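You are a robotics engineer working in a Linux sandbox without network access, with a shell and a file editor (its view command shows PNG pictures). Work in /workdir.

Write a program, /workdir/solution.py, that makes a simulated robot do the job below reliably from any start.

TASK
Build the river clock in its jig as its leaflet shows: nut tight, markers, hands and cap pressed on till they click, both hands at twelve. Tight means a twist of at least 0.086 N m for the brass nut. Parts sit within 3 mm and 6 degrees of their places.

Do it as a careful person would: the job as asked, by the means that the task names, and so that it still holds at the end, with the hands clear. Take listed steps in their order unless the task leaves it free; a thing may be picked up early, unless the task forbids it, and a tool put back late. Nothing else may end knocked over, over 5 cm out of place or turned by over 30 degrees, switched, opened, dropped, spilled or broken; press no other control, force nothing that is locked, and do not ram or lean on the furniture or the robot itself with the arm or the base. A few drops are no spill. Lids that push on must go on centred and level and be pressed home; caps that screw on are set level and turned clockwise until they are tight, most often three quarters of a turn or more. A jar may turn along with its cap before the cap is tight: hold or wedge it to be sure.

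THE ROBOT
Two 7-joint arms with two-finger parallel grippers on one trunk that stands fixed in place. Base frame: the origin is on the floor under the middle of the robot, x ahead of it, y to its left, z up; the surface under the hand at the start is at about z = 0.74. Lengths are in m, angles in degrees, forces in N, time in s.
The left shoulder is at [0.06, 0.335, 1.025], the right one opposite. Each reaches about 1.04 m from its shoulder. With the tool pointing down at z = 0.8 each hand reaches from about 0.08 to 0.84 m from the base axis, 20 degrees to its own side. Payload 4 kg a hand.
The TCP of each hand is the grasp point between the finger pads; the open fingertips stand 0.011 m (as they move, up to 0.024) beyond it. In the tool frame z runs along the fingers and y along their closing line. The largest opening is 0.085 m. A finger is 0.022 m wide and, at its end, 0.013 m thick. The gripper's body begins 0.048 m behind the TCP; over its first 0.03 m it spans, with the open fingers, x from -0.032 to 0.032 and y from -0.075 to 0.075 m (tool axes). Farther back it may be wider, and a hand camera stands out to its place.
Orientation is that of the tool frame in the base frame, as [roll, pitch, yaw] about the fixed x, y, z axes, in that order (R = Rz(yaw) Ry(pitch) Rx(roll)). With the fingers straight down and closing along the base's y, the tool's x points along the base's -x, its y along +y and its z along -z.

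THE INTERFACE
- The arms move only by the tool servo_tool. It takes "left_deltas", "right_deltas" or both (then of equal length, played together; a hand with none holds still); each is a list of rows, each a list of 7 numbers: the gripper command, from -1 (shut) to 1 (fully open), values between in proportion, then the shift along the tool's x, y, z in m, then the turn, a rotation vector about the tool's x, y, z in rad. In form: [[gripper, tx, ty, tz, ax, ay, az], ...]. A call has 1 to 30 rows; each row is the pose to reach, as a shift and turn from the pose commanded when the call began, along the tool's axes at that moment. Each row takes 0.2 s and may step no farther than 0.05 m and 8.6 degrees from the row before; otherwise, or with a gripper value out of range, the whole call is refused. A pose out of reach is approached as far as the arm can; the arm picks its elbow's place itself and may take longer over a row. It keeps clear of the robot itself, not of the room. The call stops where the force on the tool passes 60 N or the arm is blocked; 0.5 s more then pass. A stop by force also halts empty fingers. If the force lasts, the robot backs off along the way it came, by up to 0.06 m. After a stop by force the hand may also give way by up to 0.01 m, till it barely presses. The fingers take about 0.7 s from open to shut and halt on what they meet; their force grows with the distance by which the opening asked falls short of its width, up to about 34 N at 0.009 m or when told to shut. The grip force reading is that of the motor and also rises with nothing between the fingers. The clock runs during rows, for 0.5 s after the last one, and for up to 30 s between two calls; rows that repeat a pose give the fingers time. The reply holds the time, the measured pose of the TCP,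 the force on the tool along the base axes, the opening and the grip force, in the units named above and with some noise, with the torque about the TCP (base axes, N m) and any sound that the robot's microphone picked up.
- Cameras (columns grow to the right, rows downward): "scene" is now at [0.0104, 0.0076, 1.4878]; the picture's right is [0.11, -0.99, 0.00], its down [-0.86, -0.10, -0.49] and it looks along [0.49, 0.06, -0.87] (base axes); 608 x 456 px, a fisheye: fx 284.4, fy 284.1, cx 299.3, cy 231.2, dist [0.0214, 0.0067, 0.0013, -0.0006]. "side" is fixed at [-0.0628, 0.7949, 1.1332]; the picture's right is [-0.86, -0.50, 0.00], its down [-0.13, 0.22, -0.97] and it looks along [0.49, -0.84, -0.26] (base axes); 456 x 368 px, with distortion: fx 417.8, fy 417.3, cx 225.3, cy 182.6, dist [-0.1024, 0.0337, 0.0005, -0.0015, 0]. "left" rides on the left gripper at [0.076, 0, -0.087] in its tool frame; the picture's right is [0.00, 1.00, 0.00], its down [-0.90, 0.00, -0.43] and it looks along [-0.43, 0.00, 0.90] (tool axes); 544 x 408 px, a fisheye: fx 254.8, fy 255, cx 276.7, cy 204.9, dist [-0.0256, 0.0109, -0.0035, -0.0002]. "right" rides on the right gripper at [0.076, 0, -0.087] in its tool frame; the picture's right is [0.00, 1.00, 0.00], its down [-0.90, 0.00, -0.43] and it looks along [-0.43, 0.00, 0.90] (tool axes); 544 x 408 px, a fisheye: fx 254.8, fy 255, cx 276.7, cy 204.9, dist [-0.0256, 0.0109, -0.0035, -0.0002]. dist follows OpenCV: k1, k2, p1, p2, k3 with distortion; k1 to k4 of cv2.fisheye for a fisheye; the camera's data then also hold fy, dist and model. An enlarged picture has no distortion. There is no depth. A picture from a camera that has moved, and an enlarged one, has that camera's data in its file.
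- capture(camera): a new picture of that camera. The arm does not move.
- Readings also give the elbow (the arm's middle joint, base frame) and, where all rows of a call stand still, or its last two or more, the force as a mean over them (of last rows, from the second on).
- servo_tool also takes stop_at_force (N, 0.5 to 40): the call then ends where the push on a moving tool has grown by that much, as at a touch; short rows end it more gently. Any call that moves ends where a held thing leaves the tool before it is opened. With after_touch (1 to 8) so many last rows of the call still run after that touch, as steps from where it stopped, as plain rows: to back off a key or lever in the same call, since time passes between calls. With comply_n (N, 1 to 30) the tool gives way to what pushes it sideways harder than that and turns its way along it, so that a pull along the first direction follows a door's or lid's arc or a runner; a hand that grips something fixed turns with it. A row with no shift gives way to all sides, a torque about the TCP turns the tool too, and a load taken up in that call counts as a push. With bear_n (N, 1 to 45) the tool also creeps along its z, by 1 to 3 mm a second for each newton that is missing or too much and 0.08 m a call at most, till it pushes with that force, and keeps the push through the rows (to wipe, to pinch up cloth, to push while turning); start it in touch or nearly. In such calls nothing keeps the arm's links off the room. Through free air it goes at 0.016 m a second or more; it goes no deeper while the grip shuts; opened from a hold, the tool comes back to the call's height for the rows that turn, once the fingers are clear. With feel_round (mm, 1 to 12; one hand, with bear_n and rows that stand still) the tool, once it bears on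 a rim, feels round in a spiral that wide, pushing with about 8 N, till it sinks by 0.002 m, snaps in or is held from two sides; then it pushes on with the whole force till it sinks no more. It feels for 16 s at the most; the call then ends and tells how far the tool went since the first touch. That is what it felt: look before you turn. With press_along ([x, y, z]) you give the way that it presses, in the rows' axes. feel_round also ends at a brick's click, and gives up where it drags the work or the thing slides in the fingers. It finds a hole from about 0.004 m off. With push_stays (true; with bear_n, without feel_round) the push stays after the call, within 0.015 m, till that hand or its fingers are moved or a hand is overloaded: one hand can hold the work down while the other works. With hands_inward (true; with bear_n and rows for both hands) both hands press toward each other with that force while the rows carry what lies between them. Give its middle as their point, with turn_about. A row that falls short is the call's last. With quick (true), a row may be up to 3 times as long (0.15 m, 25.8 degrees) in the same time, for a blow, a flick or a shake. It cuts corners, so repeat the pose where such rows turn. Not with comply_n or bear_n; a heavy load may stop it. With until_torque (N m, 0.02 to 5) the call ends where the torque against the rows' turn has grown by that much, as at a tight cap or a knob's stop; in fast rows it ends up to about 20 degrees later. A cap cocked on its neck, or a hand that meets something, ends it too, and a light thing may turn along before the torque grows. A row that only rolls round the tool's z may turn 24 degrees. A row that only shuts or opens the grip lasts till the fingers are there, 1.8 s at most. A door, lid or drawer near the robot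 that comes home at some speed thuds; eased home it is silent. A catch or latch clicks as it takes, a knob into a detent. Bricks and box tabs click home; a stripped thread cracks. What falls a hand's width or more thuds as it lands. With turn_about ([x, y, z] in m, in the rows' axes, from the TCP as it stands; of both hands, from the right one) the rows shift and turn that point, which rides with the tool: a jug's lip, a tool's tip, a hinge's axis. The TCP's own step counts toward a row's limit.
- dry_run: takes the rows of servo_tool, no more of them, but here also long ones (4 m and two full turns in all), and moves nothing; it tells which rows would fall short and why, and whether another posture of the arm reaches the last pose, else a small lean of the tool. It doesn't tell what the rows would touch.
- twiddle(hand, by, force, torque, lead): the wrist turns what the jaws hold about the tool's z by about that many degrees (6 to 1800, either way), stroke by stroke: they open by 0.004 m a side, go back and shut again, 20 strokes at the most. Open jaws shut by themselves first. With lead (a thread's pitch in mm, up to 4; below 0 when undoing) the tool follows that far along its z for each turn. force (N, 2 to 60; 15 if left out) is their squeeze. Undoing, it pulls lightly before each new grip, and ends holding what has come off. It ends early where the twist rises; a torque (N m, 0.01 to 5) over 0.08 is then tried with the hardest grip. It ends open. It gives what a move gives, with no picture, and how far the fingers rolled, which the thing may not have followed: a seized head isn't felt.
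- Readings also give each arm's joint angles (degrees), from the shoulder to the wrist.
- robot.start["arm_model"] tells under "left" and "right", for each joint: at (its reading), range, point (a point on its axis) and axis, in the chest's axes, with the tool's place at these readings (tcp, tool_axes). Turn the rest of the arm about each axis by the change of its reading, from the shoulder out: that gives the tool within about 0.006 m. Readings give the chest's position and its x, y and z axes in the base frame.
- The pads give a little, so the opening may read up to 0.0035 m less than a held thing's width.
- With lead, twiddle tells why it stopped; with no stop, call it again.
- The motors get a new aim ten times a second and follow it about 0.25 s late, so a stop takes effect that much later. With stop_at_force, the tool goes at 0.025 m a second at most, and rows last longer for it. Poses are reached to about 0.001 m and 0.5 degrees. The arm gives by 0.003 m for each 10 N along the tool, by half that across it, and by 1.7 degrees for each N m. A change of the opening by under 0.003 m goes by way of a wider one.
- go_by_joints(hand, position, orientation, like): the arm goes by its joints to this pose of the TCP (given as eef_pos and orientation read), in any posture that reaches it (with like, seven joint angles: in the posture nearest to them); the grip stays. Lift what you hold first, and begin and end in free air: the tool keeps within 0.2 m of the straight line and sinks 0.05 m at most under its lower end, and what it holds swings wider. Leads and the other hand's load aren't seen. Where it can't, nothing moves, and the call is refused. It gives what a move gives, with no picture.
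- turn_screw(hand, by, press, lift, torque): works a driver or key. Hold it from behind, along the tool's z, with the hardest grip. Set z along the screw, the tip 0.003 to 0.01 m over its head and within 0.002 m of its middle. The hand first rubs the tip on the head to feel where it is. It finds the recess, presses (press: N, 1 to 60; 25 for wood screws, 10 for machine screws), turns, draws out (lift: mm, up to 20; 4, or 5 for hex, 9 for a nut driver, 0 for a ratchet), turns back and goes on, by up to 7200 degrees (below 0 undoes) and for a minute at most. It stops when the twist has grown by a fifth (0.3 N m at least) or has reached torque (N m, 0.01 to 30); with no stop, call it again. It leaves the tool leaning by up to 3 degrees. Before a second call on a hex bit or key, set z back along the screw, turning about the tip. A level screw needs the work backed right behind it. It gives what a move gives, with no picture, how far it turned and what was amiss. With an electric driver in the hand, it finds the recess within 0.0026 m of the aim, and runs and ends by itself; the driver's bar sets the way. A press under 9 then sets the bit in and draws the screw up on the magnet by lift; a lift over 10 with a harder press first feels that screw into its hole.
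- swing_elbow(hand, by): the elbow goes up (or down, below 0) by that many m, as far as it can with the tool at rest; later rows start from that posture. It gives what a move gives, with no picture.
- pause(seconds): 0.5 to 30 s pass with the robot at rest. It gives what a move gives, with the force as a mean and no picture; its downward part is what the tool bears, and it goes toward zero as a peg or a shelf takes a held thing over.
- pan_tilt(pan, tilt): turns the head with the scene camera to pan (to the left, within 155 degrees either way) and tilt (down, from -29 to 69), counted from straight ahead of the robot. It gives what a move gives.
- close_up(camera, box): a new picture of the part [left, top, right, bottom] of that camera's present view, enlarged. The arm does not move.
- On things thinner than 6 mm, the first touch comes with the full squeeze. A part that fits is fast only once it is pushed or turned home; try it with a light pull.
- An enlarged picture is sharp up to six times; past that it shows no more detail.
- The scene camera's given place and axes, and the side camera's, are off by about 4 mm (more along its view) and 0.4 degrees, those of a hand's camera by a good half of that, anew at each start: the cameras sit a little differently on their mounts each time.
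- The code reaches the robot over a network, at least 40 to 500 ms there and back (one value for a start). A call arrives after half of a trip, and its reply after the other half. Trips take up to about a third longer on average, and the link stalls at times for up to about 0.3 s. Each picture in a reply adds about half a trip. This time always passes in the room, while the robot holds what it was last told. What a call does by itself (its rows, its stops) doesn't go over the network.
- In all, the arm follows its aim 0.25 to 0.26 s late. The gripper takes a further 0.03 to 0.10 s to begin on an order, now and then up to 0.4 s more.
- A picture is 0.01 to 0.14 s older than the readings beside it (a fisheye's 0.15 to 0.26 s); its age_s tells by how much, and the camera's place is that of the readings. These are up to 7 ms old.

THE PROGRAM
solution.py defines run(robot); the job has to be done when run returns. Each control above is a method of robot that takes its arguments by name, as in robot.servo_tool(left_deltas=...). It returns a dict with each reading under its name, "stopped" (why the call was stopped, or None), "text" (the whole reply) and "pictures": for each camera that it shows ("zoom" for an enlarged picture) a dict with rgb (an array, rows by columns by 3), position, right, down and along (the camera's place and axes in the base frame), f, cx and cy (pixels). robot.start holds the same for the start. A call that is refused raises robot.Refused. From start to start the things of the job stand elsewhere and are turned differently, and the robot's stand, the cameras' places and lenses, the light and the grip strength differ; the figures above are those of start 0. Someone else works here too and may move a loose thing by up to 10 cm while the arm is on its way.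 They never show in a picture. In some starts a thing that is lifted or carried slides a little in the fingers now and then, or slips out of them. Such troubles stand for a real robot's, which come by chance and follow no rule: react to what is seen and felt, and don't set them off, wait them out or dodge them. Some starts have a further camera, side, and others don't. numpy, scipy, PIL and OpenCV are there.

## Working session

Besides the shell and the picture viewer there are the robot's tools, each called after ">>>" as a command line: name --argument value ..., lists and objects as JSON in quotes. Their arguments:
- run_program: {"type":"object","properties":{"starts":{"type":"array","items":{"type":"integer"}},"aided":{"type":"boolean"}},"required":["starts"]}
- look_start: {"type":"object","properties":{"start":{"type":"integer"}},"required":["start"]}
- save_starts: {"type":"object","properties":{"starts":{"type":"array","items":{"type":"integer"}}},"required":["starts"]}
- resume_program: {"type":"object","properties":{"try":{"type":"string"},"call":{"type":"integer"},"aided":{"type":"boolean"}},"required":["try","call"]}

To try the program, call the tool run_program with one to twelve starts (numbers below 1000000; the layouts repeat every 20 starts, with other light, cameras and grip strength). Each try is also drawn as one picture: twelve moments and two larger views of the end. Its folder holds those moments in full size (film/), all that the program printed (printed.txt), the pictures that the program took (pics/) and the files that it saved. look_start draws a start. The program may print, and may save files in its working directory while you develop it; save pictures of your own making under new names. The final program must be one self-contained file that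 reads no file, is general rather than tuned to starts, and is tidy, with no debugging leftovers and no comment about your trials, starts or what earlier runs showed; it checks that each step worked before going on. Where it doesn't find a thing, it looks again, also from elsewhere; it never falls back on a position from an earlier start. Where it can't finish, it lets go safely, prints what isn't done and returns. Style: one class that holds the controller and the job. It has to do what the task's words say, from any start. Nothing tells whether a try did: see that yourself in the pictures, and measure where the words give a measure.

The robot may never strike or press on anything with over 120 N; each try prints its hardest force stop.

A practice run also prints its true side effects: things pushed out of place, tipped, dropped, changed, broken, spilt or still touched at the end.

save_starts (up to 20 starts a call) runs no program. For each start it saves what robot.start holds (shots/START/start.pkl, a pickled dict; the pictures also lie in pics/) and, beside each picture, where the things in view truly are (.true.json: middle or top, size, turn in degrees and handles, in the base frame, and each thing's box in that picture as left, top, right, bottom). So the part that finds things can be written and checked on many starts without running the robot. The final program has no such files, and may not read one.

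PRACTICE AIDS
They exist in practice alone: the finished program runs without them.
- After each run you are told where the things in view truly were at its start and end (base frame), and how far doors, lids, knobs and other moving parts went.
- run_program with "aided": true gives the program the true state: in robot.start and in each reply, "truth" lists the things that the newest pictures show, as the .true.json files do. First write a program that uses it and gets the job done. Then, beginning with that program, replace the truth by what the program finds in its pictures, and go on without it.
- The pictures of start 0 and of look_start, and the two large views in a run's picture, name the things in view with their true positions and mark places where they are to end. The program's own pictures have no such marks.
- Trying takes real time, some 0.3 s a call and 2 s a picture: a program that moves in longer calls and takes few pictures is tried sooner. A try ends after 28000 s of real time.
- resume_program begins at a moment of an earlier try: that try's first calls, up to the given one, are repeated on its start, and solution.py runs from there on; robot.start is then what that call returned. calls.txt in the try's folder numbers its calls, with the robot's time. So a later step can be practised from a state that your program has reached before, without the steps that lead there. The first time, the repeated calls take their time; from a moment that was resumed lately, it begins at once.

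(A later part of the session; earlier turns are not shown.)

>>> run_program --starts '[2010,2011,2012,2013,2014,2015,2016,2017,2018,2019]'

```text
start 2010: the program ran to its end; ended at 1222 s after 487 calls; force stops 0; side effects: none; picture: runs/051_start2010/film.png
truly, at the start (base frame, m): clock movement middle [0.375, 0.248, 0.772], turned -102.0 degrees; river dial middle [0.556, 0.268, 0.799], turned -55.0 degrees; rubber washer middle [0.681, -0.099, 0.757], turned -90.0 degrees; steel washer middle [0.617, -0.099, 0.757], turned -90.0 degrees; brass hour marker middle [0.401, -0.085, 0.755], turned -96.0 degrees; maple hour marker middle [0.397, -0.122, 0.755], turned -96.0 degrees; maple hour marker middle [0.393, -0.16, 0.755], turned -96.0 degrees; brass hour marker middle [0.389, -0.198, 0.755], turned -96.0 degrees; maple hour marker middle [0.385, -0.236, 0.755], turned -96.0 degrees; maple hour marker middle [0.381, -0.274, 0.755], turned -96.0 degrees; brass hour marker middle [0.442, -0.089, 0.755], turned -96.0 degrees; maple hour marker middle [0.438, -0.127, 0.755], turned -96.0 degrees; maple hour marker middle [0.434, -0.165, 0.755], turned -96.0 degrees; brass hour marker middle [0.431, -0.202, 0.755], turned -96.0 degrees; maple hour marker middle [0.427, -0.24, 0.755], turned -96.0 degrees; maple hour marker middle [0.423, -0.278, 0.755], turned -96.0 degrees
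truly, at the end (base frame, m): clock movement middle [0.465, 0.07, 0.821], turned -90.0 degrees; river dial middle [0.47, 0.069, 0.817], turned -89.0 degrees; rubber washer middle [0.465, 0.07, 0.806], turned -122.0 degrees; steel washer middle [0.465, 0.07, 0.827], turned -110.0 degrees; brass hour marker middle [0.402, 0.068, 0.824], turned -96.0 degrees; maple hour marker middle [0.411, 0.037, 0.824], turned -95.0 degrees; maple hour marker middle [0.432, 0.123, 0.824], turned -99.0 degrees; brass hour marker middle [0.528, 0.07, 0.824], turned -96.0 degrees; maple hour marker middle [0.497, 0.015, 0.824], turned -98.0 degrees; maple hour marker middle [0.434, 0.014, 0.824], turned -95.0 degrees; brass hour marker middle [0.466, 0.006, 0.824], turned -97.0 degrees; maple hour marker middle [0.519, 0.101, 0.824], turned -97.0 degrees; maple hour marker middle [0.52, 0.039, 0.824], turned -96.0 degrees; brass hour marker middle [0.464, 0.132, 0.824], turned -96.0 degrees; maple hour marker middle [0.41, 0.1, 0.824], turned -97.0 degrees; maple hour marker middle [0.495, 0.124, 0.824], turned -95.0 degrees
The clock is built.

start 2011: the program ran to its end; ended at 1193 s after 500 calls; force stops 0; side effects: none; picture: runs/051_start2011/film.png
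truly, at the start (base frame, m): clock movement middle [0.357, 0.216, 0.772], turned -95.0 degrees; river dial middle [0.495, 0.409, 0.799], turned -56.0 degrees; rubber washer middle [0.592, -0.105, 0.757], turned -90.0 degrees; steel washer middle [0.528, -0.105, 0.757], turned -90.0 degrees; brass hour marker middle [0.348, -0.141, 0.755], turned -69.0 degrees; maple hour marker middle [0.362, -0.176, 0.755], turned -69.0 degrees; maple hour marker middle [0.375, -0.212, 0.755], turned -69.0 degrees; brass hour marker middle [0.389, -0.247, 0.755], turned -69.0 degrees; maple hour marker middle [0.403, -0.283, 0.755], turned -69.0 degrees; maple hour marker middle [0.416, -0.318, 0.755], turned -69.0 degrees; brass hour marker middle [0.388, -0.126, 0.755], turned -69.0 degrees; maple hour marker middle [0.401, -0.161, 0.755], turned -69.0 degrees; maple hour marker middle [0.415, -0.197, 0.755], turned -69.0 degrees; brass hour marker middle [0.428, -0.232, 0.755], turned -69.0 degrees; maple hour marker middle [0.442, -0.268, 0.755], turned -69.0 degrees; maple hour marker middle [0.455, -0.303, 0.755], turned -69.0 degrees
truly, at the end (base frame, m): clock movement middle [0.464, 0.07, 0.821], turned -90.0 degrees; river dial middle [0.47, 0.069, 0.817], turned -90.0 degrees; rubber washer middle [0.464, 0.069, 0.806], turned -123.0 degrees; steel washer middle [0.464, 0.07, 0.827], turned -115.0 degrees; brass hour marker middle [0.528, 0.069, 0.824], turned -69.0 degrees; maple hour marker middle [0.41, 0.1, 0.824], turned -70.0 degrees; maple hour marker middle [0.496, 0.123, 0.824], turned -64.0 degrees; brass hour marker middle [0.402, 0.069, 0.824], turned -67.0 degrees; maple hour marker middle [0.41, 0.037, 0.824], turned -71.0 degrees; maple hour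 marker middle [0.496, 0.014, 0.824], turned -68.0 degrees; brass hour marker middle [0.465, 0.006, 0.824], turned -66.0 degrees; maple hour marker middle [0.519, 0.1, 0.824], turned -68.0 degrees; maple hour marker middle [0.433, 0.123, 0.824], turned -70.0 degrees; brass hour marker middle [0.465, 0.132, 0.824], turned -68.0 degrees; maple hour marker middle [0.519, 0.037, 0.824], turned -66.0 degrees; maple hour marker middle [0.433, 0.014, 0.824], turned -70.0 degrees
The clock is built.

start 2012: the program ran to its end; ended at 1209 s after 529 calls; force stops 0; side effects: none; picture: runs/051_start2012/film.png
truly, at the start (base frame, m): clock movement middle [0.372, 0.211, 0.772], turned -83.0 degrees; river dial middle [0.563, 0.255, 0.799], turned -96.0 degrees; rubber washer middle [0.576, -0.135, 0.757], turned -89.0 degrees; steel washer middle [0.512, -0.137, 0.757], turned -89.0 degrees; brass hour marker middle [0.355, -0.109, 0.755], turned -95.0 degrees; maple hour marker middle [0.352, -0.146, 0.755], turned -95.0 degrees; maple hour marker middle [0.349, -0.184, 0.755], turned -95.0 degrees; brass hour marker middle [0.346, -0.222, 0.755], turned -95.0 degrees; maple hour marker middle [0.343, -0.26, 0.755], turned -95.0 degrees; maple hour marker middle [0.34, -0.298, 0.755], turned -95.0 degrees; brass hour marker middle [0.397, -0.112, 0.755], turned -95.0 degrees; maple hour marker middle [0.394, -0.15, 0.755], turned -95.0 degrees; maple hour marker middle [0.391, -0.188, 0.755], turned -95.0 degrees; brass hour marker middle [0.388, -0.226, 0.755], turned -95.0 degrees; maple hour marker middle [0.385, -0.264, 0.755], turned -95.0 degrees; maple hour marker middle [0.382, -0.301, 0.755], turned -95.0 degrees
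truly, at the end (base frame, m): clock movement middle [0.465, 0.071, 0.821], turned -90.0 degrees; river dial middle [0.47, 0.07, 0.817], turned -90.0 degrees; rubber washer middle [0.465, 0.07, 0.806], turned -117.0 degrees; steel washer middle [0.465, 0.071, 0.827], turned -112.0 degrees; brass hour marker middle [0.465, 0.007, 0.825], turned -98.0 degrees; maple hour marker middle [0.496, 0.016, 0.824], turned -100.0 degrees; maple hour marker middle [0.519, 0.039, 0.824], turned -99.0 degrees; brass hour marker middle [0.402, 0.07, 0.824], turned -97.0 degrees; maple hour marker middle [0.433, 0.124, 0.825], turned -98.0 degrees; maple hour marker middle [0.496, 0.125, 0.824], turned -96.0 degrees; brass hour marker middle [0.528, 0.07, 0.824], turned -99.0 degrees; maple hour marker middle [0.41, 0.102, 0.825], turned -98.0 degrees; maple hour marker middle [0.433, 0.015, 0.825], turned -101.0 degrees; brass hour marker middle [0.464, 0.133, 0.824], turned -97.0 degrees; maple hour marker middle [0.41, 0.039, 0.825], turned -99.0 degrees; maple hour marker middle [0.519, 0.102, 0.824], turned -99.0 degrees
The clock is built.

start 2013: the program ran to its end; ended at 1177 s after 510 calls; force stops 0; side effects: none; picture: runs/051_start2013/film.png
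truly, at the start (base frame, m): clock movement middle [0.378, 0.235, 0.772], turned -112.0 degrees; river dial middle [0.557, 0.276, 0.799], turned -65.0 degrees; rubber washer middle [0.592, -0.092, 0.757], turned -82.0 degrees; steel washer middle [0.528, -0.1, 0.757], turned -82.0 degrees; brass hour marker middle [0.406, -0.098, 0.755], turned -97.0 degrees; maple hour marker middle [0.402, -0.135, 0.755], turned -97.0 degrees; maple hour marker middle [0.397, -0.173, 0.755], turned -97.0 degrees; brass hour marker middle [0.392, -0.211, 0.755], turned -97.0 degrees; maple hour marker middle [0.387, -0.249, 0.755], turned -97.0 degrees; maple hour marker middle [0.383, -0.286, 0.755], turned -97.0 degrees; brass hour marker middle [0.448, -0.103, 0.755], turned -97.0 degrees; maple hour marker middle [0.443, -0.141, 0.755], turned -97.0 degrees; maple hour marker middle [0.438, -0.178, 0.755], turned -97.0 degrees; brass hour marker middle [0.434, -0.216, 0.755], turned -97.0 degrees; maple hour marker middle [0.429, -0.254, 0.755], turned -97.0 degrees; maple hour marker middle [0.424, -0.291, 0.755], turned -97.0 degrees
truly, at the end (base frame, m): clock movement middle [0.465, 0.07, 0.821], turned -90.0 degrees; river dial middle [0.47, 0.069, 0.817], turned -90.0 degrees; rubber washer middle [0.465, 0.069, 0.806], turned -116.0 degrees; steel washer middle [0.464, 0.07, 0.827], turned -112.0 degrees; brass hour marker middle [0.465, 0.006, 0.824], turned -98.0 degrees; maple hour marker middle [0.497, 0.015, 0.824], turned -100.0 degrees; maple hour marker middle [0.496, 0.124, 0.824], turned -99.0 degrees; brass hour marker middle [0.402, 0.069, 0.824], turned -99.0 degrees; maple hour marker middle [0.519, 0.101, 0.824], turned -99.0 degrees; maple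 hour marker middle [0.433, 0.123, 0.824], turned -101.0 degrees; brass hour marker middle [0.528, 0.069, 0.824], turned -100.0 degrees; maple hour marker middle [0.41, 0.1, 0.824], turned -100.0 degrees; maple hour marker middle [0.411, 0.037, 0.824], turned -99.0 degrees; brass hour marker middle [0.465, 0.132, 0.824], turned -99.0 degrees; maple hour marker middle [0.434, 0.014, 0.824], turned -99.0 degrees; maple hour marker middle [0.52, 0.038, 0.824], turned -98.0 degrees
movement: it slipped out of the fingers
The clock is built.

start 2014: the program ran to its end; ended at 1065 s after 477 calls; force stops 0; side effects: none; picture: runs/051_start2014/film.png
truly, at the start (base frame, m): clock movement middle [0.4, 0.274, 0.772], turned -72.0 degrees; river dial middle [0.581, 0.38, 0.799], turned -113.0 degrees; rubber washer middle [0.623, -0.151, 0.757], turned -100.0 degrees; steel washer middle [0.56, -0.141, 0.757], turned -100.0 degrees; brass hour marker middle [0.369, -0.153, 0.755], turned -79.0 degrees; maple hour marker middle [0.376, -0.191, 0.755], turned -79.0 degrees; maple hour marker middle [0.383, -0.228, 0.755], turned -79.0 degrees; brass hour marker middle [0.391, -0.265, 0.755], turned -79.0 degrees; maple hour marker middle [0.398, -0.302, 0.755], turned -79.0 degrees; maple hour marker middle [0.406, -0.34, 0.755], turned -79.0 degrees; brass hour marker middle [0.41, -0.145, 0.755], turned -79.0 degrees; maple hour marker middle [0.417, -0.182, 0.755], turned -79.0 degrees; maple hour marker middle [0.425, -0.22, 0.755], turned -79.0 degrees; brass hour marker middle [0.432, -0.257, 0.755], turned -79.0 degrees; maple hour marker middle [0.439, -0.294, 0.755], turned -79.0 degrees; maple hour marker middle [0.447, -0.332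, 0.755], turned -79.0 degrees
truly, at the end (base frame, m): clock movement middle [0.465, 0.07, 0.821], turned -90.0 degrees; river dial middle [0.47, 0.069, 0.817], turned -90.0 degrees; rubber washer middle [0.465, 0.07, 0.806], turned -131.0 degrees; steel washer middle [0.465, 0.069, 0.827], turned -127.0 degrees; brass hour marker middle [0.527, 0.07, 0.824], turned -80.0 degrees; maple hour marker middle [0.519, 0.101, 0.824], turned -79.0 degrees; maple hour marker middle [0.495, 0.124, 0.824], turned -79.0 degrees; brass hour marker middle [0.464, 0.132, 0.824], turned -80.0 degrees; maple hour marker middle [0.496, 0.015, 0.824], turned -77.0 degrees; maple hour marker middle [0.519, 0.038, 0.824], turned -78.0 degrees; brass hour marker middle [0.465, 0.006, 0.824], turned -80.0 degrees; maple hour marker middle [0.41, 0.1, 0.824], turned -80.0 degrees; maple hour marker middle [0.433, 0.014, 0.824], turned -80.0 degrees; brass hour marker middle [0.401, 0.069, 0.824], turned -80.0 degrees; maple hour marker middle [0.432, 0.124, 0.824], turned -79.0 degrees; maple hour marker middle [0.41, 0.037, 0.824], turned -79.0 degrees
The clock is built.

start 2015: the program ran to its end; ended at 1128 s after 511 calls; force stops 0; side effects: none; picture: runs/051_start2015/film.png
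truly, at the start (base frame, m): clock movement middle [0.385, 0.257, 0.772], turned -57.0 degrees; river dial middle [0.547, 0.289, 0.799], turned -98.0 degrees; rubber washer middle [0.609, -0.132, 0.757], turned -91.0 degrees; steel washer middle [0.545, -0.131, 0.757], turned -91.0 degrees; brass hour marker middle [0.371, -0.111, 0.755], turned -80.0 degrees; maple hour marker middle [0.377, -0.148, 0.755], turned -80.0 degrees; maple hour marker middle [0.384, -0.186, 0.755], turned -80.0 degrees; brass hour marker middle [0.39, -0.223, 0.755], turned -80.0 degrees; maple hour marker middle [0.396, -0.261, 0.755], turned -80.0 degrees; maple hour marker middle [0.403, -0.298, 0.755], turned -80.0 degrees; brass hour marker middle [0.412, -0.104, 0.755], turned -80.0 degrees; maple hour marker middle [0.419, -0.141, 0.755], turned -80.0 degrees; maple hour marker middle [0.425, -0.179, 0.755], turned -80.0 degrees; brass hour marker middle [0.431, -0.216, 0.755], turned -80.0 degrees; maple hour marker middle [0.438, -0.253, 0.755], turned -80.0 degrees; maple hour marker middle [0.444, -0.291, 0.755], turned -80.0 degrees
truly, at the end (base frame, m): clock movement middle [0.465, 0.071, 0.821], turned -90.0 degrees; river dial middle [0.47, 0.07, 0.817], turned -91.0 degrees; rubber washer middle [0.465, 0.07, 0.806], turned -122.0 degrees; steel washer middle [0.465, 0.07, 0.827], turned -112.0 degrees; brass hour marker middle [0.401, 0.071, 0.824], turned -80.0 degrees; maple hour marker middle [0.519, 0.038, 0.824], turned -79.0 degrees; maple hour marker middle [0.519, 0.101, 0.824], turned -79.0 degrees; brass hour marker middle [0.465, 0.133, 0.824], turned -81.0 degrees; maple hour marker middle [0.432, 0.016, 0.824], turned -80.0 degrees; maple hour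 marker middle [0.495, 0.016, 0.824], turned -80.0 degrees; brass hour marker middle [0.464, 0.007, 0.824], turned -79.0 degrees; maple hour marker middle [0.433, 0.125, 0.824], turned -81.0 degrees; maple hour marker middle [0.497, 0.125, 0.824], turned -80.0 degrees; brass hour marker middle [0.527, 0.07, 0.824], turned -80.0 degrees; maple hour marker middle [0.41, 0.102, 0.824], turned -81.0 degrees; maple hour marker middle [0.41, 0.039, 0.825], turned -79.0 degrees
The clock is built.

start 2016: the program ran to its end; ended at 1193 s after 505 calls; force stops 0; side effects: none; picture: runs/051_start2016/film.png
truly, at the start (base frame, m): clock movement middle [0.387, 0.275, 0.772], turned -66.0 degrees; river dial middle [0.551, 0.352, 0.799], turned -69.0 degrees; rubber washer middle [0.589, -0.083, 0.757], turned -85.0 degrees; steel washer middle [0.525, -0.089, 0.757], turned -85.0 degrees; brass hour marker middle [0.402, -0.118, 0.755], turned -103.0 degrees; maple hour marker middle [0.393, -0.155, 0.755], turned -103.0 degrees; maple hour marker middle [0.384, -0.192, 0.755], turned -103.0 degrees; brass hour marker middle [0.375, -0.229, 0.755], turned -103.0 degrees; maple hour marker middle [0.367, -0.266, 0.755], turned -103.0 degrees; maple hour marker middle [0.358, -0.303, 0.755], turned -103.0 degrees; brass hour marker middle [0.443, -0.128, 0.755], turned -103.0 degrees; maple hour marker middle [0.434, -0.165, 0.755], turned -103.0 degrees; maple hour marker middle [0.425, -0.202, 0.755], turned -103.0 degrees; brass hour marker middle [0.416, -0.239, 0.755], turned -103.0 degrees; maple hour marker middle [0.407, -0.276, 0.755], turned -103.0 degrees; maple hour marker middle [0.399, -0.313, 0.755], turned -103.0 degrees
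truly, at the end (base frame, m): clock movement middle [0.465, 0.07, 0.821], turned -90.0 degrees; river dial middle [0.471, 0.069, 0.817], turned -90.0 degrees; rubber washer middle [0.465, 0.07, 0.806], turned -116.0 degrees; steel washer middle [0.465, 0.07, 0.827], turned -113.0 degrees; brass hour marker middle [0.465, 0.006, 0.824], turned -103.0 degrees; maple hour marker middle [0.496, 0.015, 0.824], turned -103.0 degrees; maple hour marker middle [0.433, 0.015, 0.824], turned -103.0 degrees; brass hour marker middle [0.402, 0.069, 0.824], turned -102.0 degrees; maple hour marker middle [0.411, 0.101, 0.824], turned -103.0 degrees; maple hour marker middle [0.41, 0.038, 0.824], turned -104.0 degrees; brass hour marker middle [0.528, 0.069, 0.824], turned -102.0 degrees; maple hour marker middle [0.434, 0.124, 0.824], turned -105.0 degrees; maple hour marker middle [0.519, 0.038, 0.824], turned -103.0 degrees; brass hour marker middle [0.465, 0.132, 0.824], turned -104.0 degrees; maple hour marker middle [0.497, 0.124, 0.824], turned -102.0 degrees; maple hour marker middle [0.52, 0.101, 0.824], turned -103.0 degrees
The clock is built.

start 2017: the program ran to its end; ended at 1514 s after 625 calls; force stops 0; side effects: none; picture: runs/051_start2017/film.png
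truly, at the start (base frame, m): clock movement middle [0.405, 0.287, 0.772], turned -104.0 degrees; river dial middle [0.596, 0.347, 0.799], turned -96.0 degrees; rubber washer middle [0.622, -0.071, 0.757], turned -95.0 degrees; steel washer middle [0.558, -0.065, 0.757], turned -95.0 degrees; brass hour marker middle [0.411, -0.068, 0.755], turned -97.0 degrees; maple hour marker middle [0.406, -0.105, 0.755], turned -97.0 degrees; maple hour marker middle [0.401, -0.143, 0.755], turned -97.0 degrees; brass hour marker middle [0.396, -0.181, 0.755], turned -97.0 degrees; maple hour marker middle [0.391, -0.218, 0.755], turned -97.0 degrees; maple hour marker middle [0.387, -0.256, 0.755], turned -97.0 degrees; brass hour marker middle [0.453, -0.073, 0.755], turned -97.0 degrees; maple hour marker middle [0.448, -0.111, 0.755], turned -97.0 degrees; maple hour marker middle [0.443, -0.148, 0.755], turned -97.0 degrees; brass hour marker middle [0.438, -0.186, 0.755], turned -97.0 degrees; maple hour marker middle [0.433, -0.224, 0.755], turned -97.0 degrees; maple hour marker middle [0.428, -0.261, 0.755], turned -97.0 degrees
truly, at the end (base frame, m): clock movement middle [0.465, 0.07, 0.821], turned -90.0 degrees; river dial middle [0.47, 0.07, 0.817], turned -90.0 degrees; rubber washer middle [0.464, 0.07, 0.806], turned -125.0 degrees; steel washer middle [0.465, 0.07, 0.827], turned -113.0 degrees; brass hour marker middle [0.528, 0.07, 0.824], turned -100.0 degrees; maple hour marker middle [0.519, 0.039, 0.824], turned -101.0 degrees; maple hour marker middle [0.41, 0.102, 0.824], turned -101.0 degrees; brass hour marker middle [0.402, 0.071, 0.824], turned -99.0 degrees; maple hour marker middle [0.433, 0.016, 0.824], turned -99.0 degrees; maple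 hour marker middle [0.496, 0.125, 0.824], turned -98.0 degrees; brass hour marker middle [0.464, 0.007, 0.824], turned -100.0 degrees; maple hour marker middle [0.41, 0.039, 0.824], turned -102.0 degrees; maple hour marker middle [0.496, 0.016, 0.824], turned -101.0 degrees; brass hour marker middle [0.465, 0.133, 0.824], turned -100.0 degrees; maple hour marker middle [0.433, 0.125, 0.824], turned -102.0 degrees; maple hour marker middle [0.519, 0.102, 0.824], turned -98.0 degrees
cap: the fingers missed it
cap: the fingers missed it
The clock is built.

start 2018: the program ran to its end; ended at 1476 s after 596 calls; force stops 0; side effects: none; picture: runs/051_start2018/film.png
truly, at the start (base frame, m): clock movement middle [0.459, 0.226, 0.772], turned -125.0 degrees; river dial middle [0.507, 0.406, 0.799], turned -69.0 degrees; rubber washer middle [0.574, -0.116, 0.757], turned -91.0 degrees; steel washer middle [0.51, -0.115, 0.757], turned -91.0 degrees; brass hour marker middle [0.395, -0.133, 0.755], turned -92.0 degrees; maple hour marker middle [0.394, -0.171, 0.755], turned -92.0 degrees; maple hour marker middle [0.392, -0.208, 0.755], turned -92.0 degrees; brass hour marker middle [0.391, -0.246, 0.755], turned -92.0 degrees; maple hour marker middle [0.39, -0.284, 0.755], turned -92.0 degrees; maple hour marker middle [0.389, -0.322, 0.755], turned -92.0 degrees; brass hour marker middle [0.437, -0.134, 0.755], turned -92.0 degrees; maple hour marker middle [0.436, -0.172, 0.755], turned -92.0 degrees; maple hour marker middle [0.434, -0.21, 0.755], turned -92.0 degrees; brass hour marker middle [0.433, -0.248, 0.755], turned -92.0 degrees; maple hour marker middle [0.432, -0.286, 0.755], turned -92.0 degrees; maple hour marker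 middle [0.431, -0.324, 0.755], turned -92.0 degrees
truly, at the end (base frame, m): clock movement middle [0.465, 0.071, 0.821], turned -90.0 degrees; river dial middle [0.471, 0.07, 0.817], turned -89.0 degrees; rubber washer middle [0.466, 0.071, 0.806], turned 177.0 degrees; steel washer middle [0.465, 0.071, 0.827], turned -109.0 degrees; brass hour marker middle [0.464, 0.133, 0.824], turned -92.0 degrees; maple hour marker middle [0.411, 0.037, 0.824], turned -93.0 degrees; maple hour marker middle [0.41, 0.1, 0.824], turned -98.0 degrees; brass hour marker middle [0.467, 0.007, 0.824], turned -93.0 degrees; maple hour marker middle [0.435, 0.015, 0.824], turned -97.0 degrees; maple hour marker middle [0.521, 0.04, 0.824], turned -97.0 degrees; brass hour marker middle [0.402, 0.068, 0.824], turned -92.0 degrees; maple hour marker middle [0.498, 0.016, 0.824], turned -95.0 degrees; maple hour marker middle [0.432, 0.124, 0.824], turned -93.0 degrees; brass hour marker middle [0.528, 0.072, 0.824], turned -93.0 degrees; maple hour marker middle [0.495, 0.125, 0.824], turned -93.0 degrees; maple hour marker middle [0.519, 0.103, 0.824], turned -94.0 degrees
rubber washer: the fingers missed it
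rubber washer: the fingers missed it
The clock is built.

start 2019: the program ran to its end; ended at 1050 s after 481 calls; force stops 0; side effects: none; picture: runs/051_start2019/film.png
truly, at the start (base frame, m): clock movement middle [0.393, 0.23, 0.772], turned -123.0 degrees; river dial middle [0.469, 0.412, 0.799], turned -75.0 degrees; rubber washer middle [0.592, -0.105, 0.757], turned -90.0 degrees; steel washer middle [0.528, -0.105, 0.757], turned -90.0 degrees; brass hour marker middle [0.401, -0.086, 0.755], turned -105.0 degrees; maple hour marker middle [0.392, -0.123, 0.755], turned -105.0 degrees; maple hour marker middle [0.382, -0.16, 0.755], turned -105.0 degrees; brass hour marker middle [0.372, -0.196, 0.755], turned -105.0 degrees; maple hour marker middle [0.363, -0.233, 0.755], turned -105.0 degrees; maple hour marker middle [0.353, -0.27, 0.755], turned -105.0 degrees; brass hour marker middle [0.442, -0.097, 0.755], turned -105.0 degrees; maple hour marker middle [0.432, -0.133, 0.755], turned -105.0 degrees; maple hour marker middle [0.423, -0.17, 0.755], turned -105.0 degrees; brass hour marker middle [0.413, -0.207, 0.755], turned -105.0 degrees; maple hour marker middle [0.403, -0.244, 0.755], turned -105.0 degrees; maple hour marker middle [0.394, -0.281, 0.755], turned -105.0 degrees
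truly, at the end (base frame, m): clock movement middle [0.465, 0.07, 0.821], turned -90.0 degrees; river dial middle [0.471, 0.07, 0.817], turned -89.0 degrees; rubber washer middle [0.465, 0.07, 0.806], turned -120.0 degrees; steel washer middle [0.465, 0.07, 0.827], turned -112.0 degrees; brass hour marker middle [0.528, 0.071, 0.824], turned -105.0 degrees; maple hour marker middle [0.411, 0.036, 0.824], turned -105.0 degrees; maple hour marker middle [0.41, 0.1, 0.824], turned -104.0 degrees; brass hour marker middle [0.402, 0.068, 0.824], turned -104.0 degrees; maple hour marker middle [0.435, 0.014, 0.824], turned -102.0 degrees; maple hour marker middle [0.521, 0.039, 0.824], turned -100.0 degrees; brass hour marker middle [0.467, 0.006, 0.824], turned -105.0 degrees; maple hour marker middle [0.498, 0.016, 0.824], turned -103.0 degrees; maple hour marker middle [0.432, 0.123, 0.824], turned -102.0 degrees; brass hour marker middle [0.464, 0.132, 0.824], turned -104.0 degrees; maple hour marker middle [0.519, 0.103, 0.824], turned -105.0 degrees; maple hour marker middle [0.495, 0.125, 0.825], turned -101.0 degrees
The clock is built.
```

```bash
cd /workdir; ls runs/051_start2010 runs/051_start2010/film; ls runs/051_start2010/pics | tail -5; python3 -c "
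from PIL import Image
im=Image.open('runs/051_start2010/film.png'); print(im.size)"
```

```text
runs/051_start2010:
calls.txt
film
film.png
pics
printed.txt
solution.py

runs/051_start2010/film:
00_0s.png
01_37s.png
02_84s.png
03_114s.png
04_172s.png
05_254s.png
06_391s.png
07_575s.png
08_798s.png
09_936s.png
10_1099s.png
11_1222s.png
522_zoom.png
534_zoom.json
534_zoom.png
536_zoom.json
536_zoom.png
(1280, 1000)
```

View /workdir/runs/051_start2017/film.png

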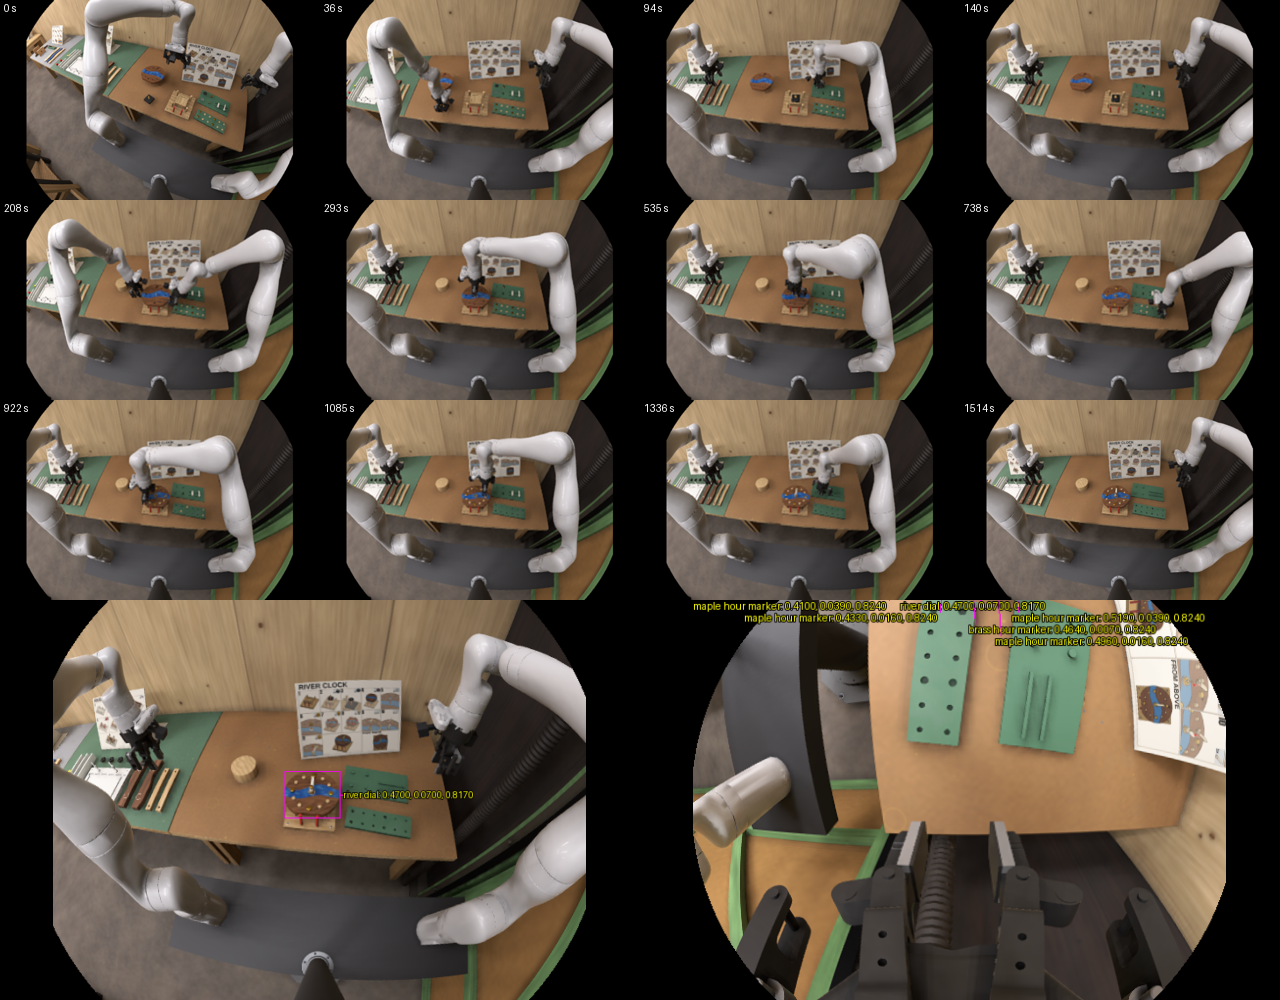

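```bash
cd /workdir; cat > /tmp/last.py <<'E'
import sys,glob,cv2,numpy as np
ims=[]
for d in sorted(glob.glob(f'/workdir/runs/{sys.argv[1]}_*')):
    f=sorted(glob.glob(d+'/pics/*_zoom.png'),key=lambda s:int(s.split('/')[-1].split('_')[0]))[-1]
    im=cv2.resize(cv2.imread(f),(300,300),interpolation=cv2.INTER_AREA); cv2.putText(im,d.split('start')[-1],(4,18),0,0.6,(0,255,255),2); ims.append(im)
while len(ims)%5: ims.append(ims[0]*0)
cv2.imwrite('/tmp/m.png',np.vstack([np.hstack(ims[i:i+5]) for i in range(0,len(ims),5)]))
E
python3 /tmp/last.py 051; head -c 600 runs/051_start2017/calls.txt; grep -c . runs/051_start2017/calls.txt
```

```text
1 3.2 s go_by_joints
2 7.8 s go_by_joints
3 9.4 s pan_tilt
4 9.8 s capture
5 10.4 s close_up
6 11.0 s close_up
7 11.6 s close_up
8 17.1 s servo_tool
9 17.5 s close_up
10 19.0 s servo_tool
11 19.4 s close_up
12 21.6 s servo_tool
13 22.0 s close_up
14 23.0 s close_up
15 30.5 s servo_tool
16 30.9 s close_up
17 35.8 s servo_tool
18 37.8 s servo_tool
19 39.7 s servo_tool
20 41.8 s servo_tool
21 42.9 s go_by_joints
22 47.2 s servo_tool
23 49.3 s servo_tool
24 50.8 s servo_tool
25 54.7 s servo_tool
26 55.9 s go_by_joints
27 57.2 s servo_tool
28 59.6 s servo_tool
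29 60.8 s go_by_joints
30 64.9 s servo625
```

View /tmp/m.png

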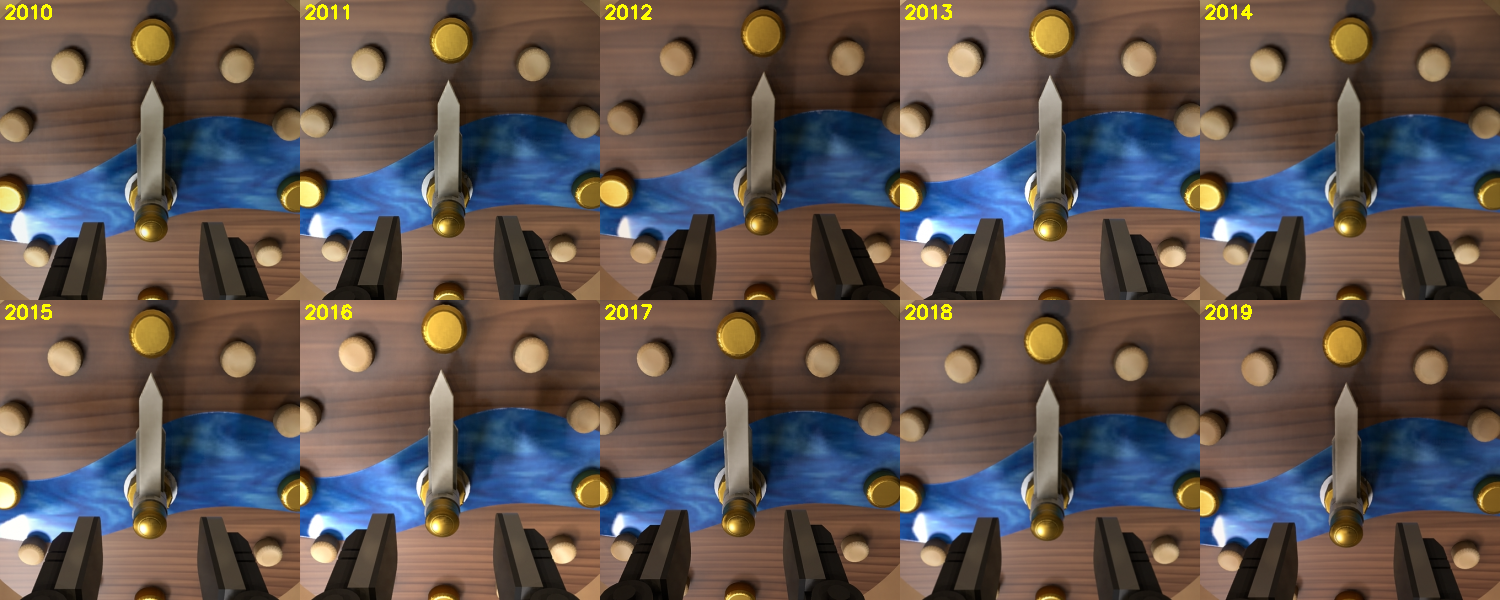

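```bash
cd /workdir; cat > /tmp/seq.py <<'E'
import sys,glob,cv2,numpy as np
d,a,b=sys.argv[1],int(sys.argv[2]),int(sys.argv[3]); S=int(sys.argv[4]) if len(sys.argv)>4 else 220; W=1540//S
fs=sorted(glob.glob(f'/workdir/runs/{d}/pics/*_zoom.png'),key=lambda s:int(s.split('/')[-1].split('_')[0]))[a:b or None]
ims=[]
for f in fs:
    im=cv2.resize(cv2.imread(f),(S,S),interpolation=cv2.INTER_AREA); cv2.putText(im,f.split('/')[-1].split('_')[0],(4,18),0,0.6,(0,255,255),2); ims.append(im)
while len(ims)%W: ims.append(ims[0]*0)
cv2.imwrite('/tmp/m.png',np.vstack([np.hstack(ims[i:i+W]) for i in range(0,len(ims),W)]))
E
python3 /tmp/seq.py 051_start2017 -28 0
```

```text
(no output)
```

View /tmp/m.png

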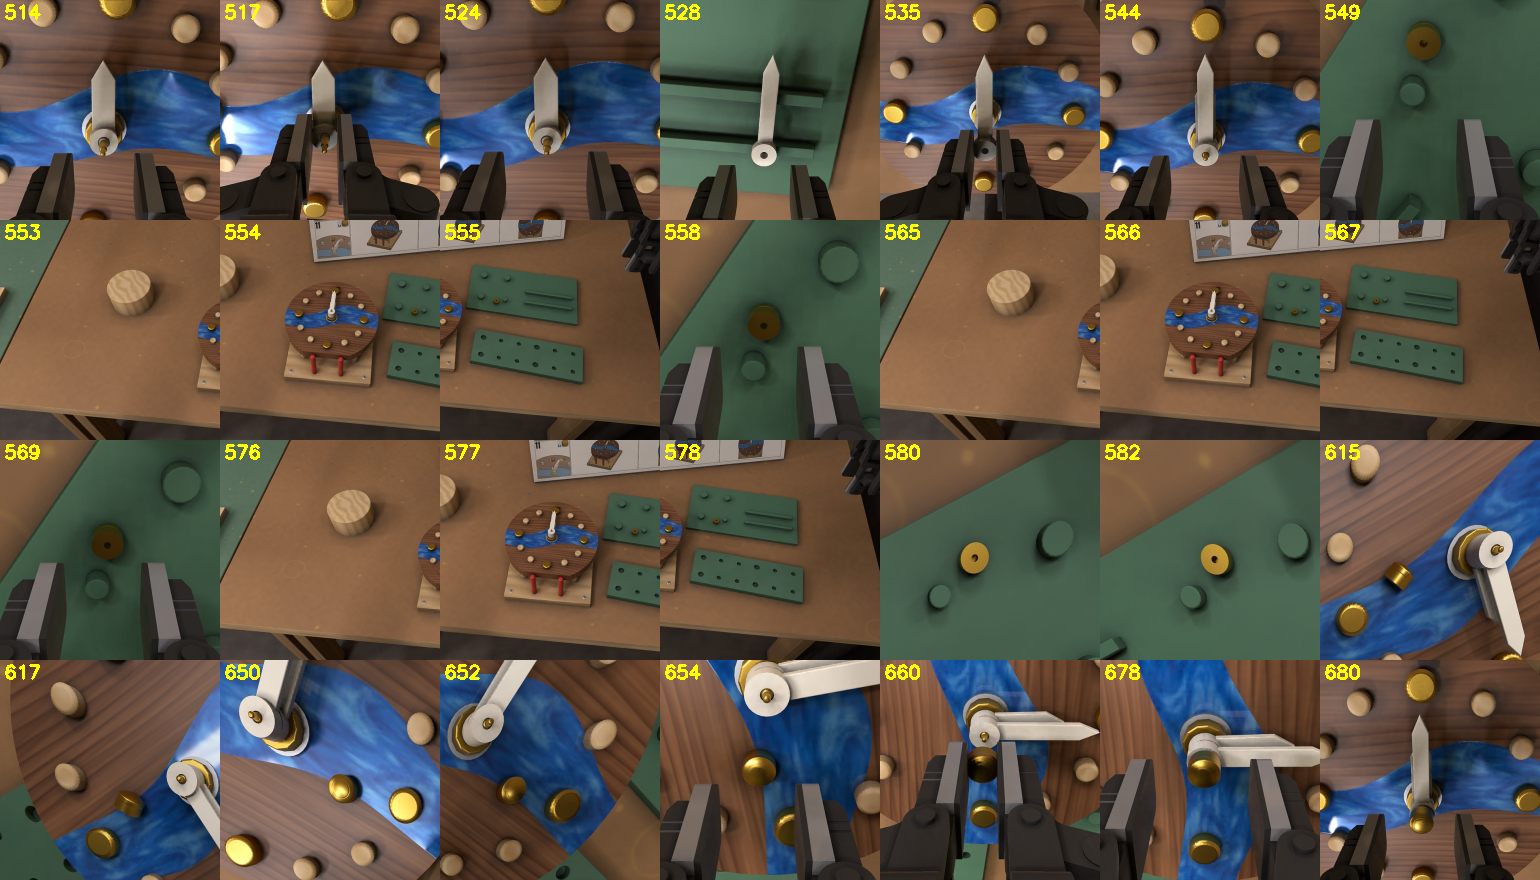

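```bash
cd /workdir; python3 /tmp/seq.py 051_start2017 0 49 220
```

```text
(no output)
```

View /tmp/m.png

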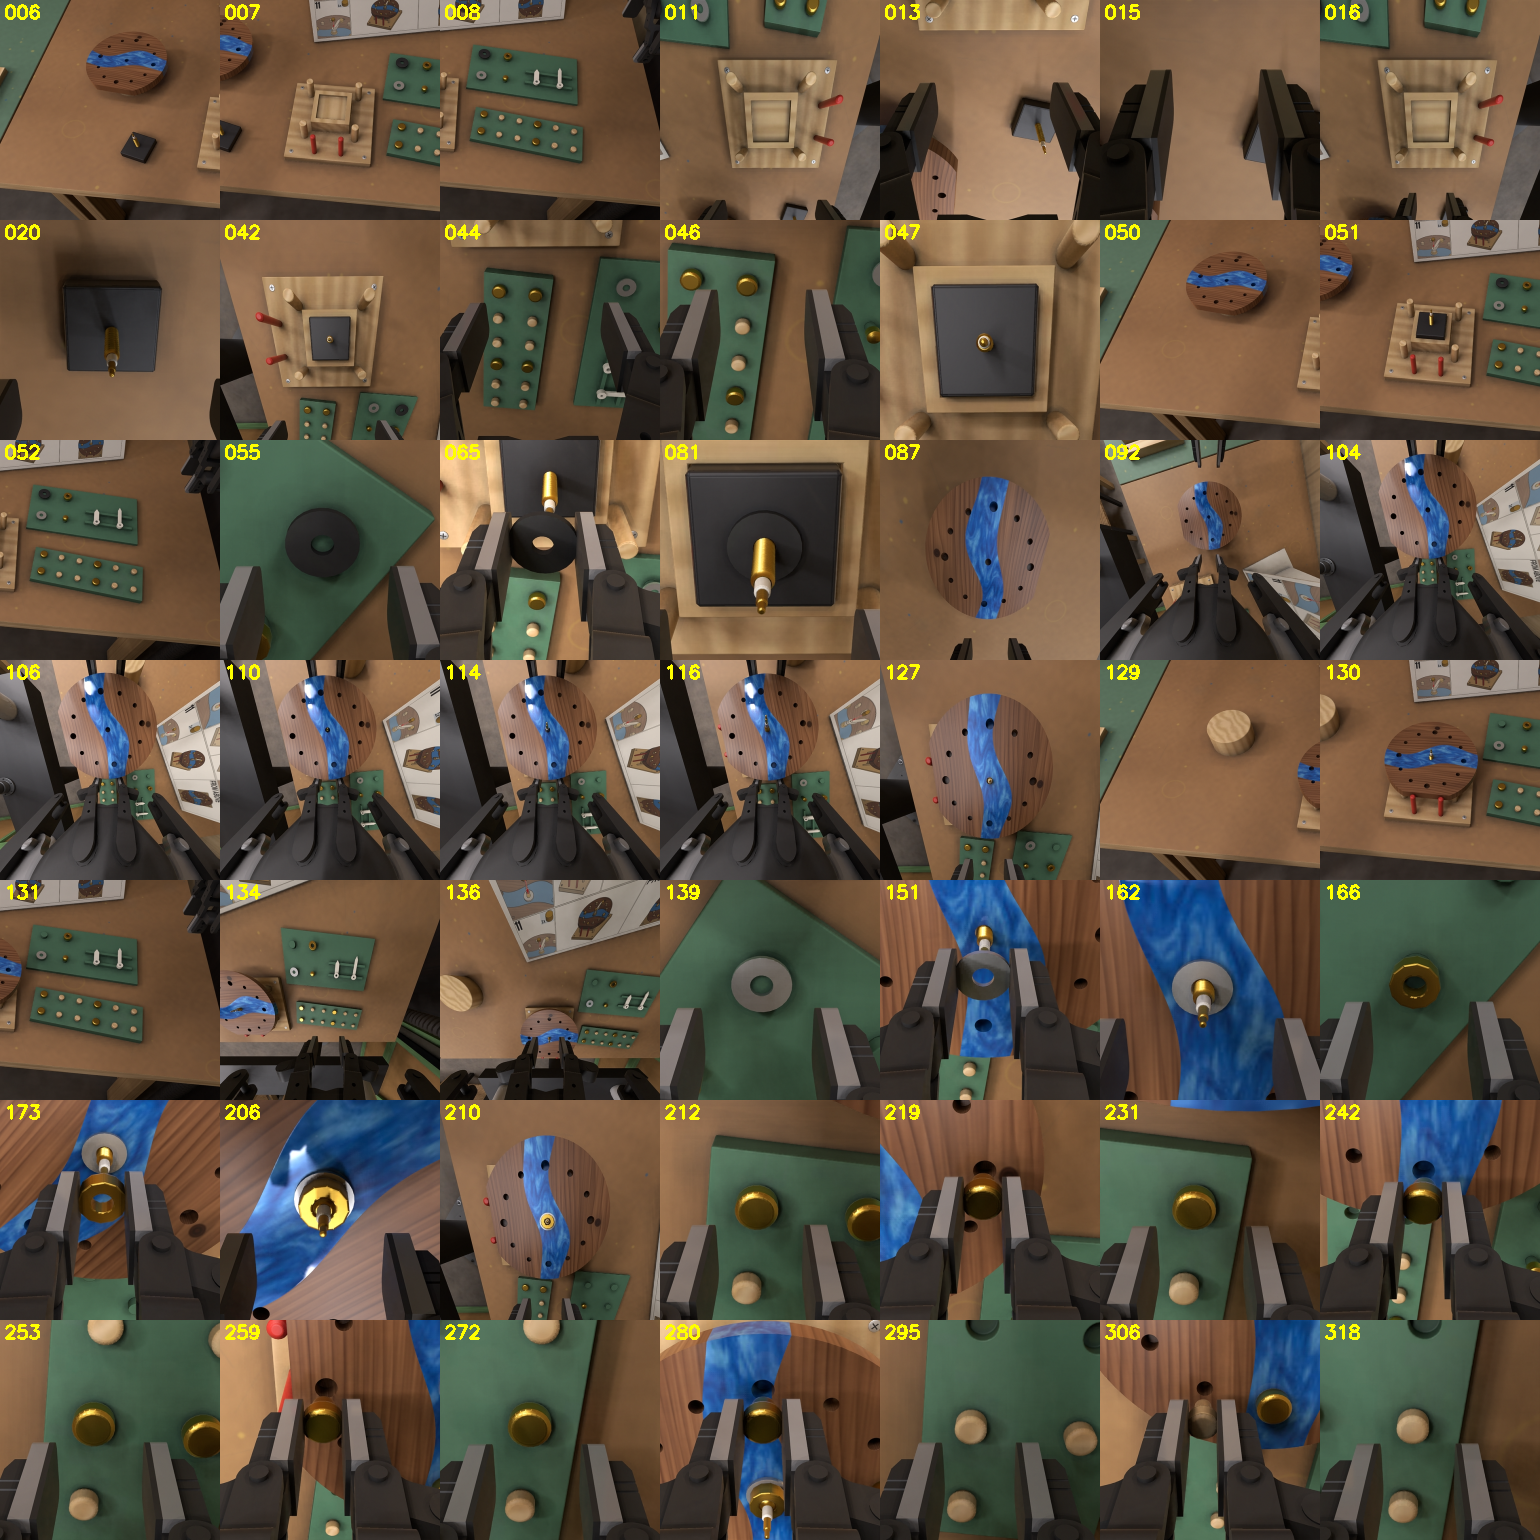

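```bash
cd /workdir; python3 - <<'E'
import glob,cv2,numpy as np
def P(d): return sorted(glob.glob(f'runs/{d}/pics/*_zoom.png'),key=lambda s:int(s.split('/')[-1].split('_')[0]))
a=P('051_start2017'); b=P('051_start2018')
sel=[f for f in a if '/210_' in f]+a[-31:-28]+b[14:30]
ims=[]
for f in sel:
    im=cv2.resize(cv2.imread(f),(300,300),interpolation=cv2.INTER_AREA); cv2.putText(im,f.split('/')[-1].split('_')[0],(4,18),0,0.6,(0,255,255),2); ims.append(im)
cv2.imwrite('/tmp/m.png',np.vstack([np.hstack(ims[i:i+5]) for i in range(0,len(ims),5)]))
E
```

```text
(no output)
```

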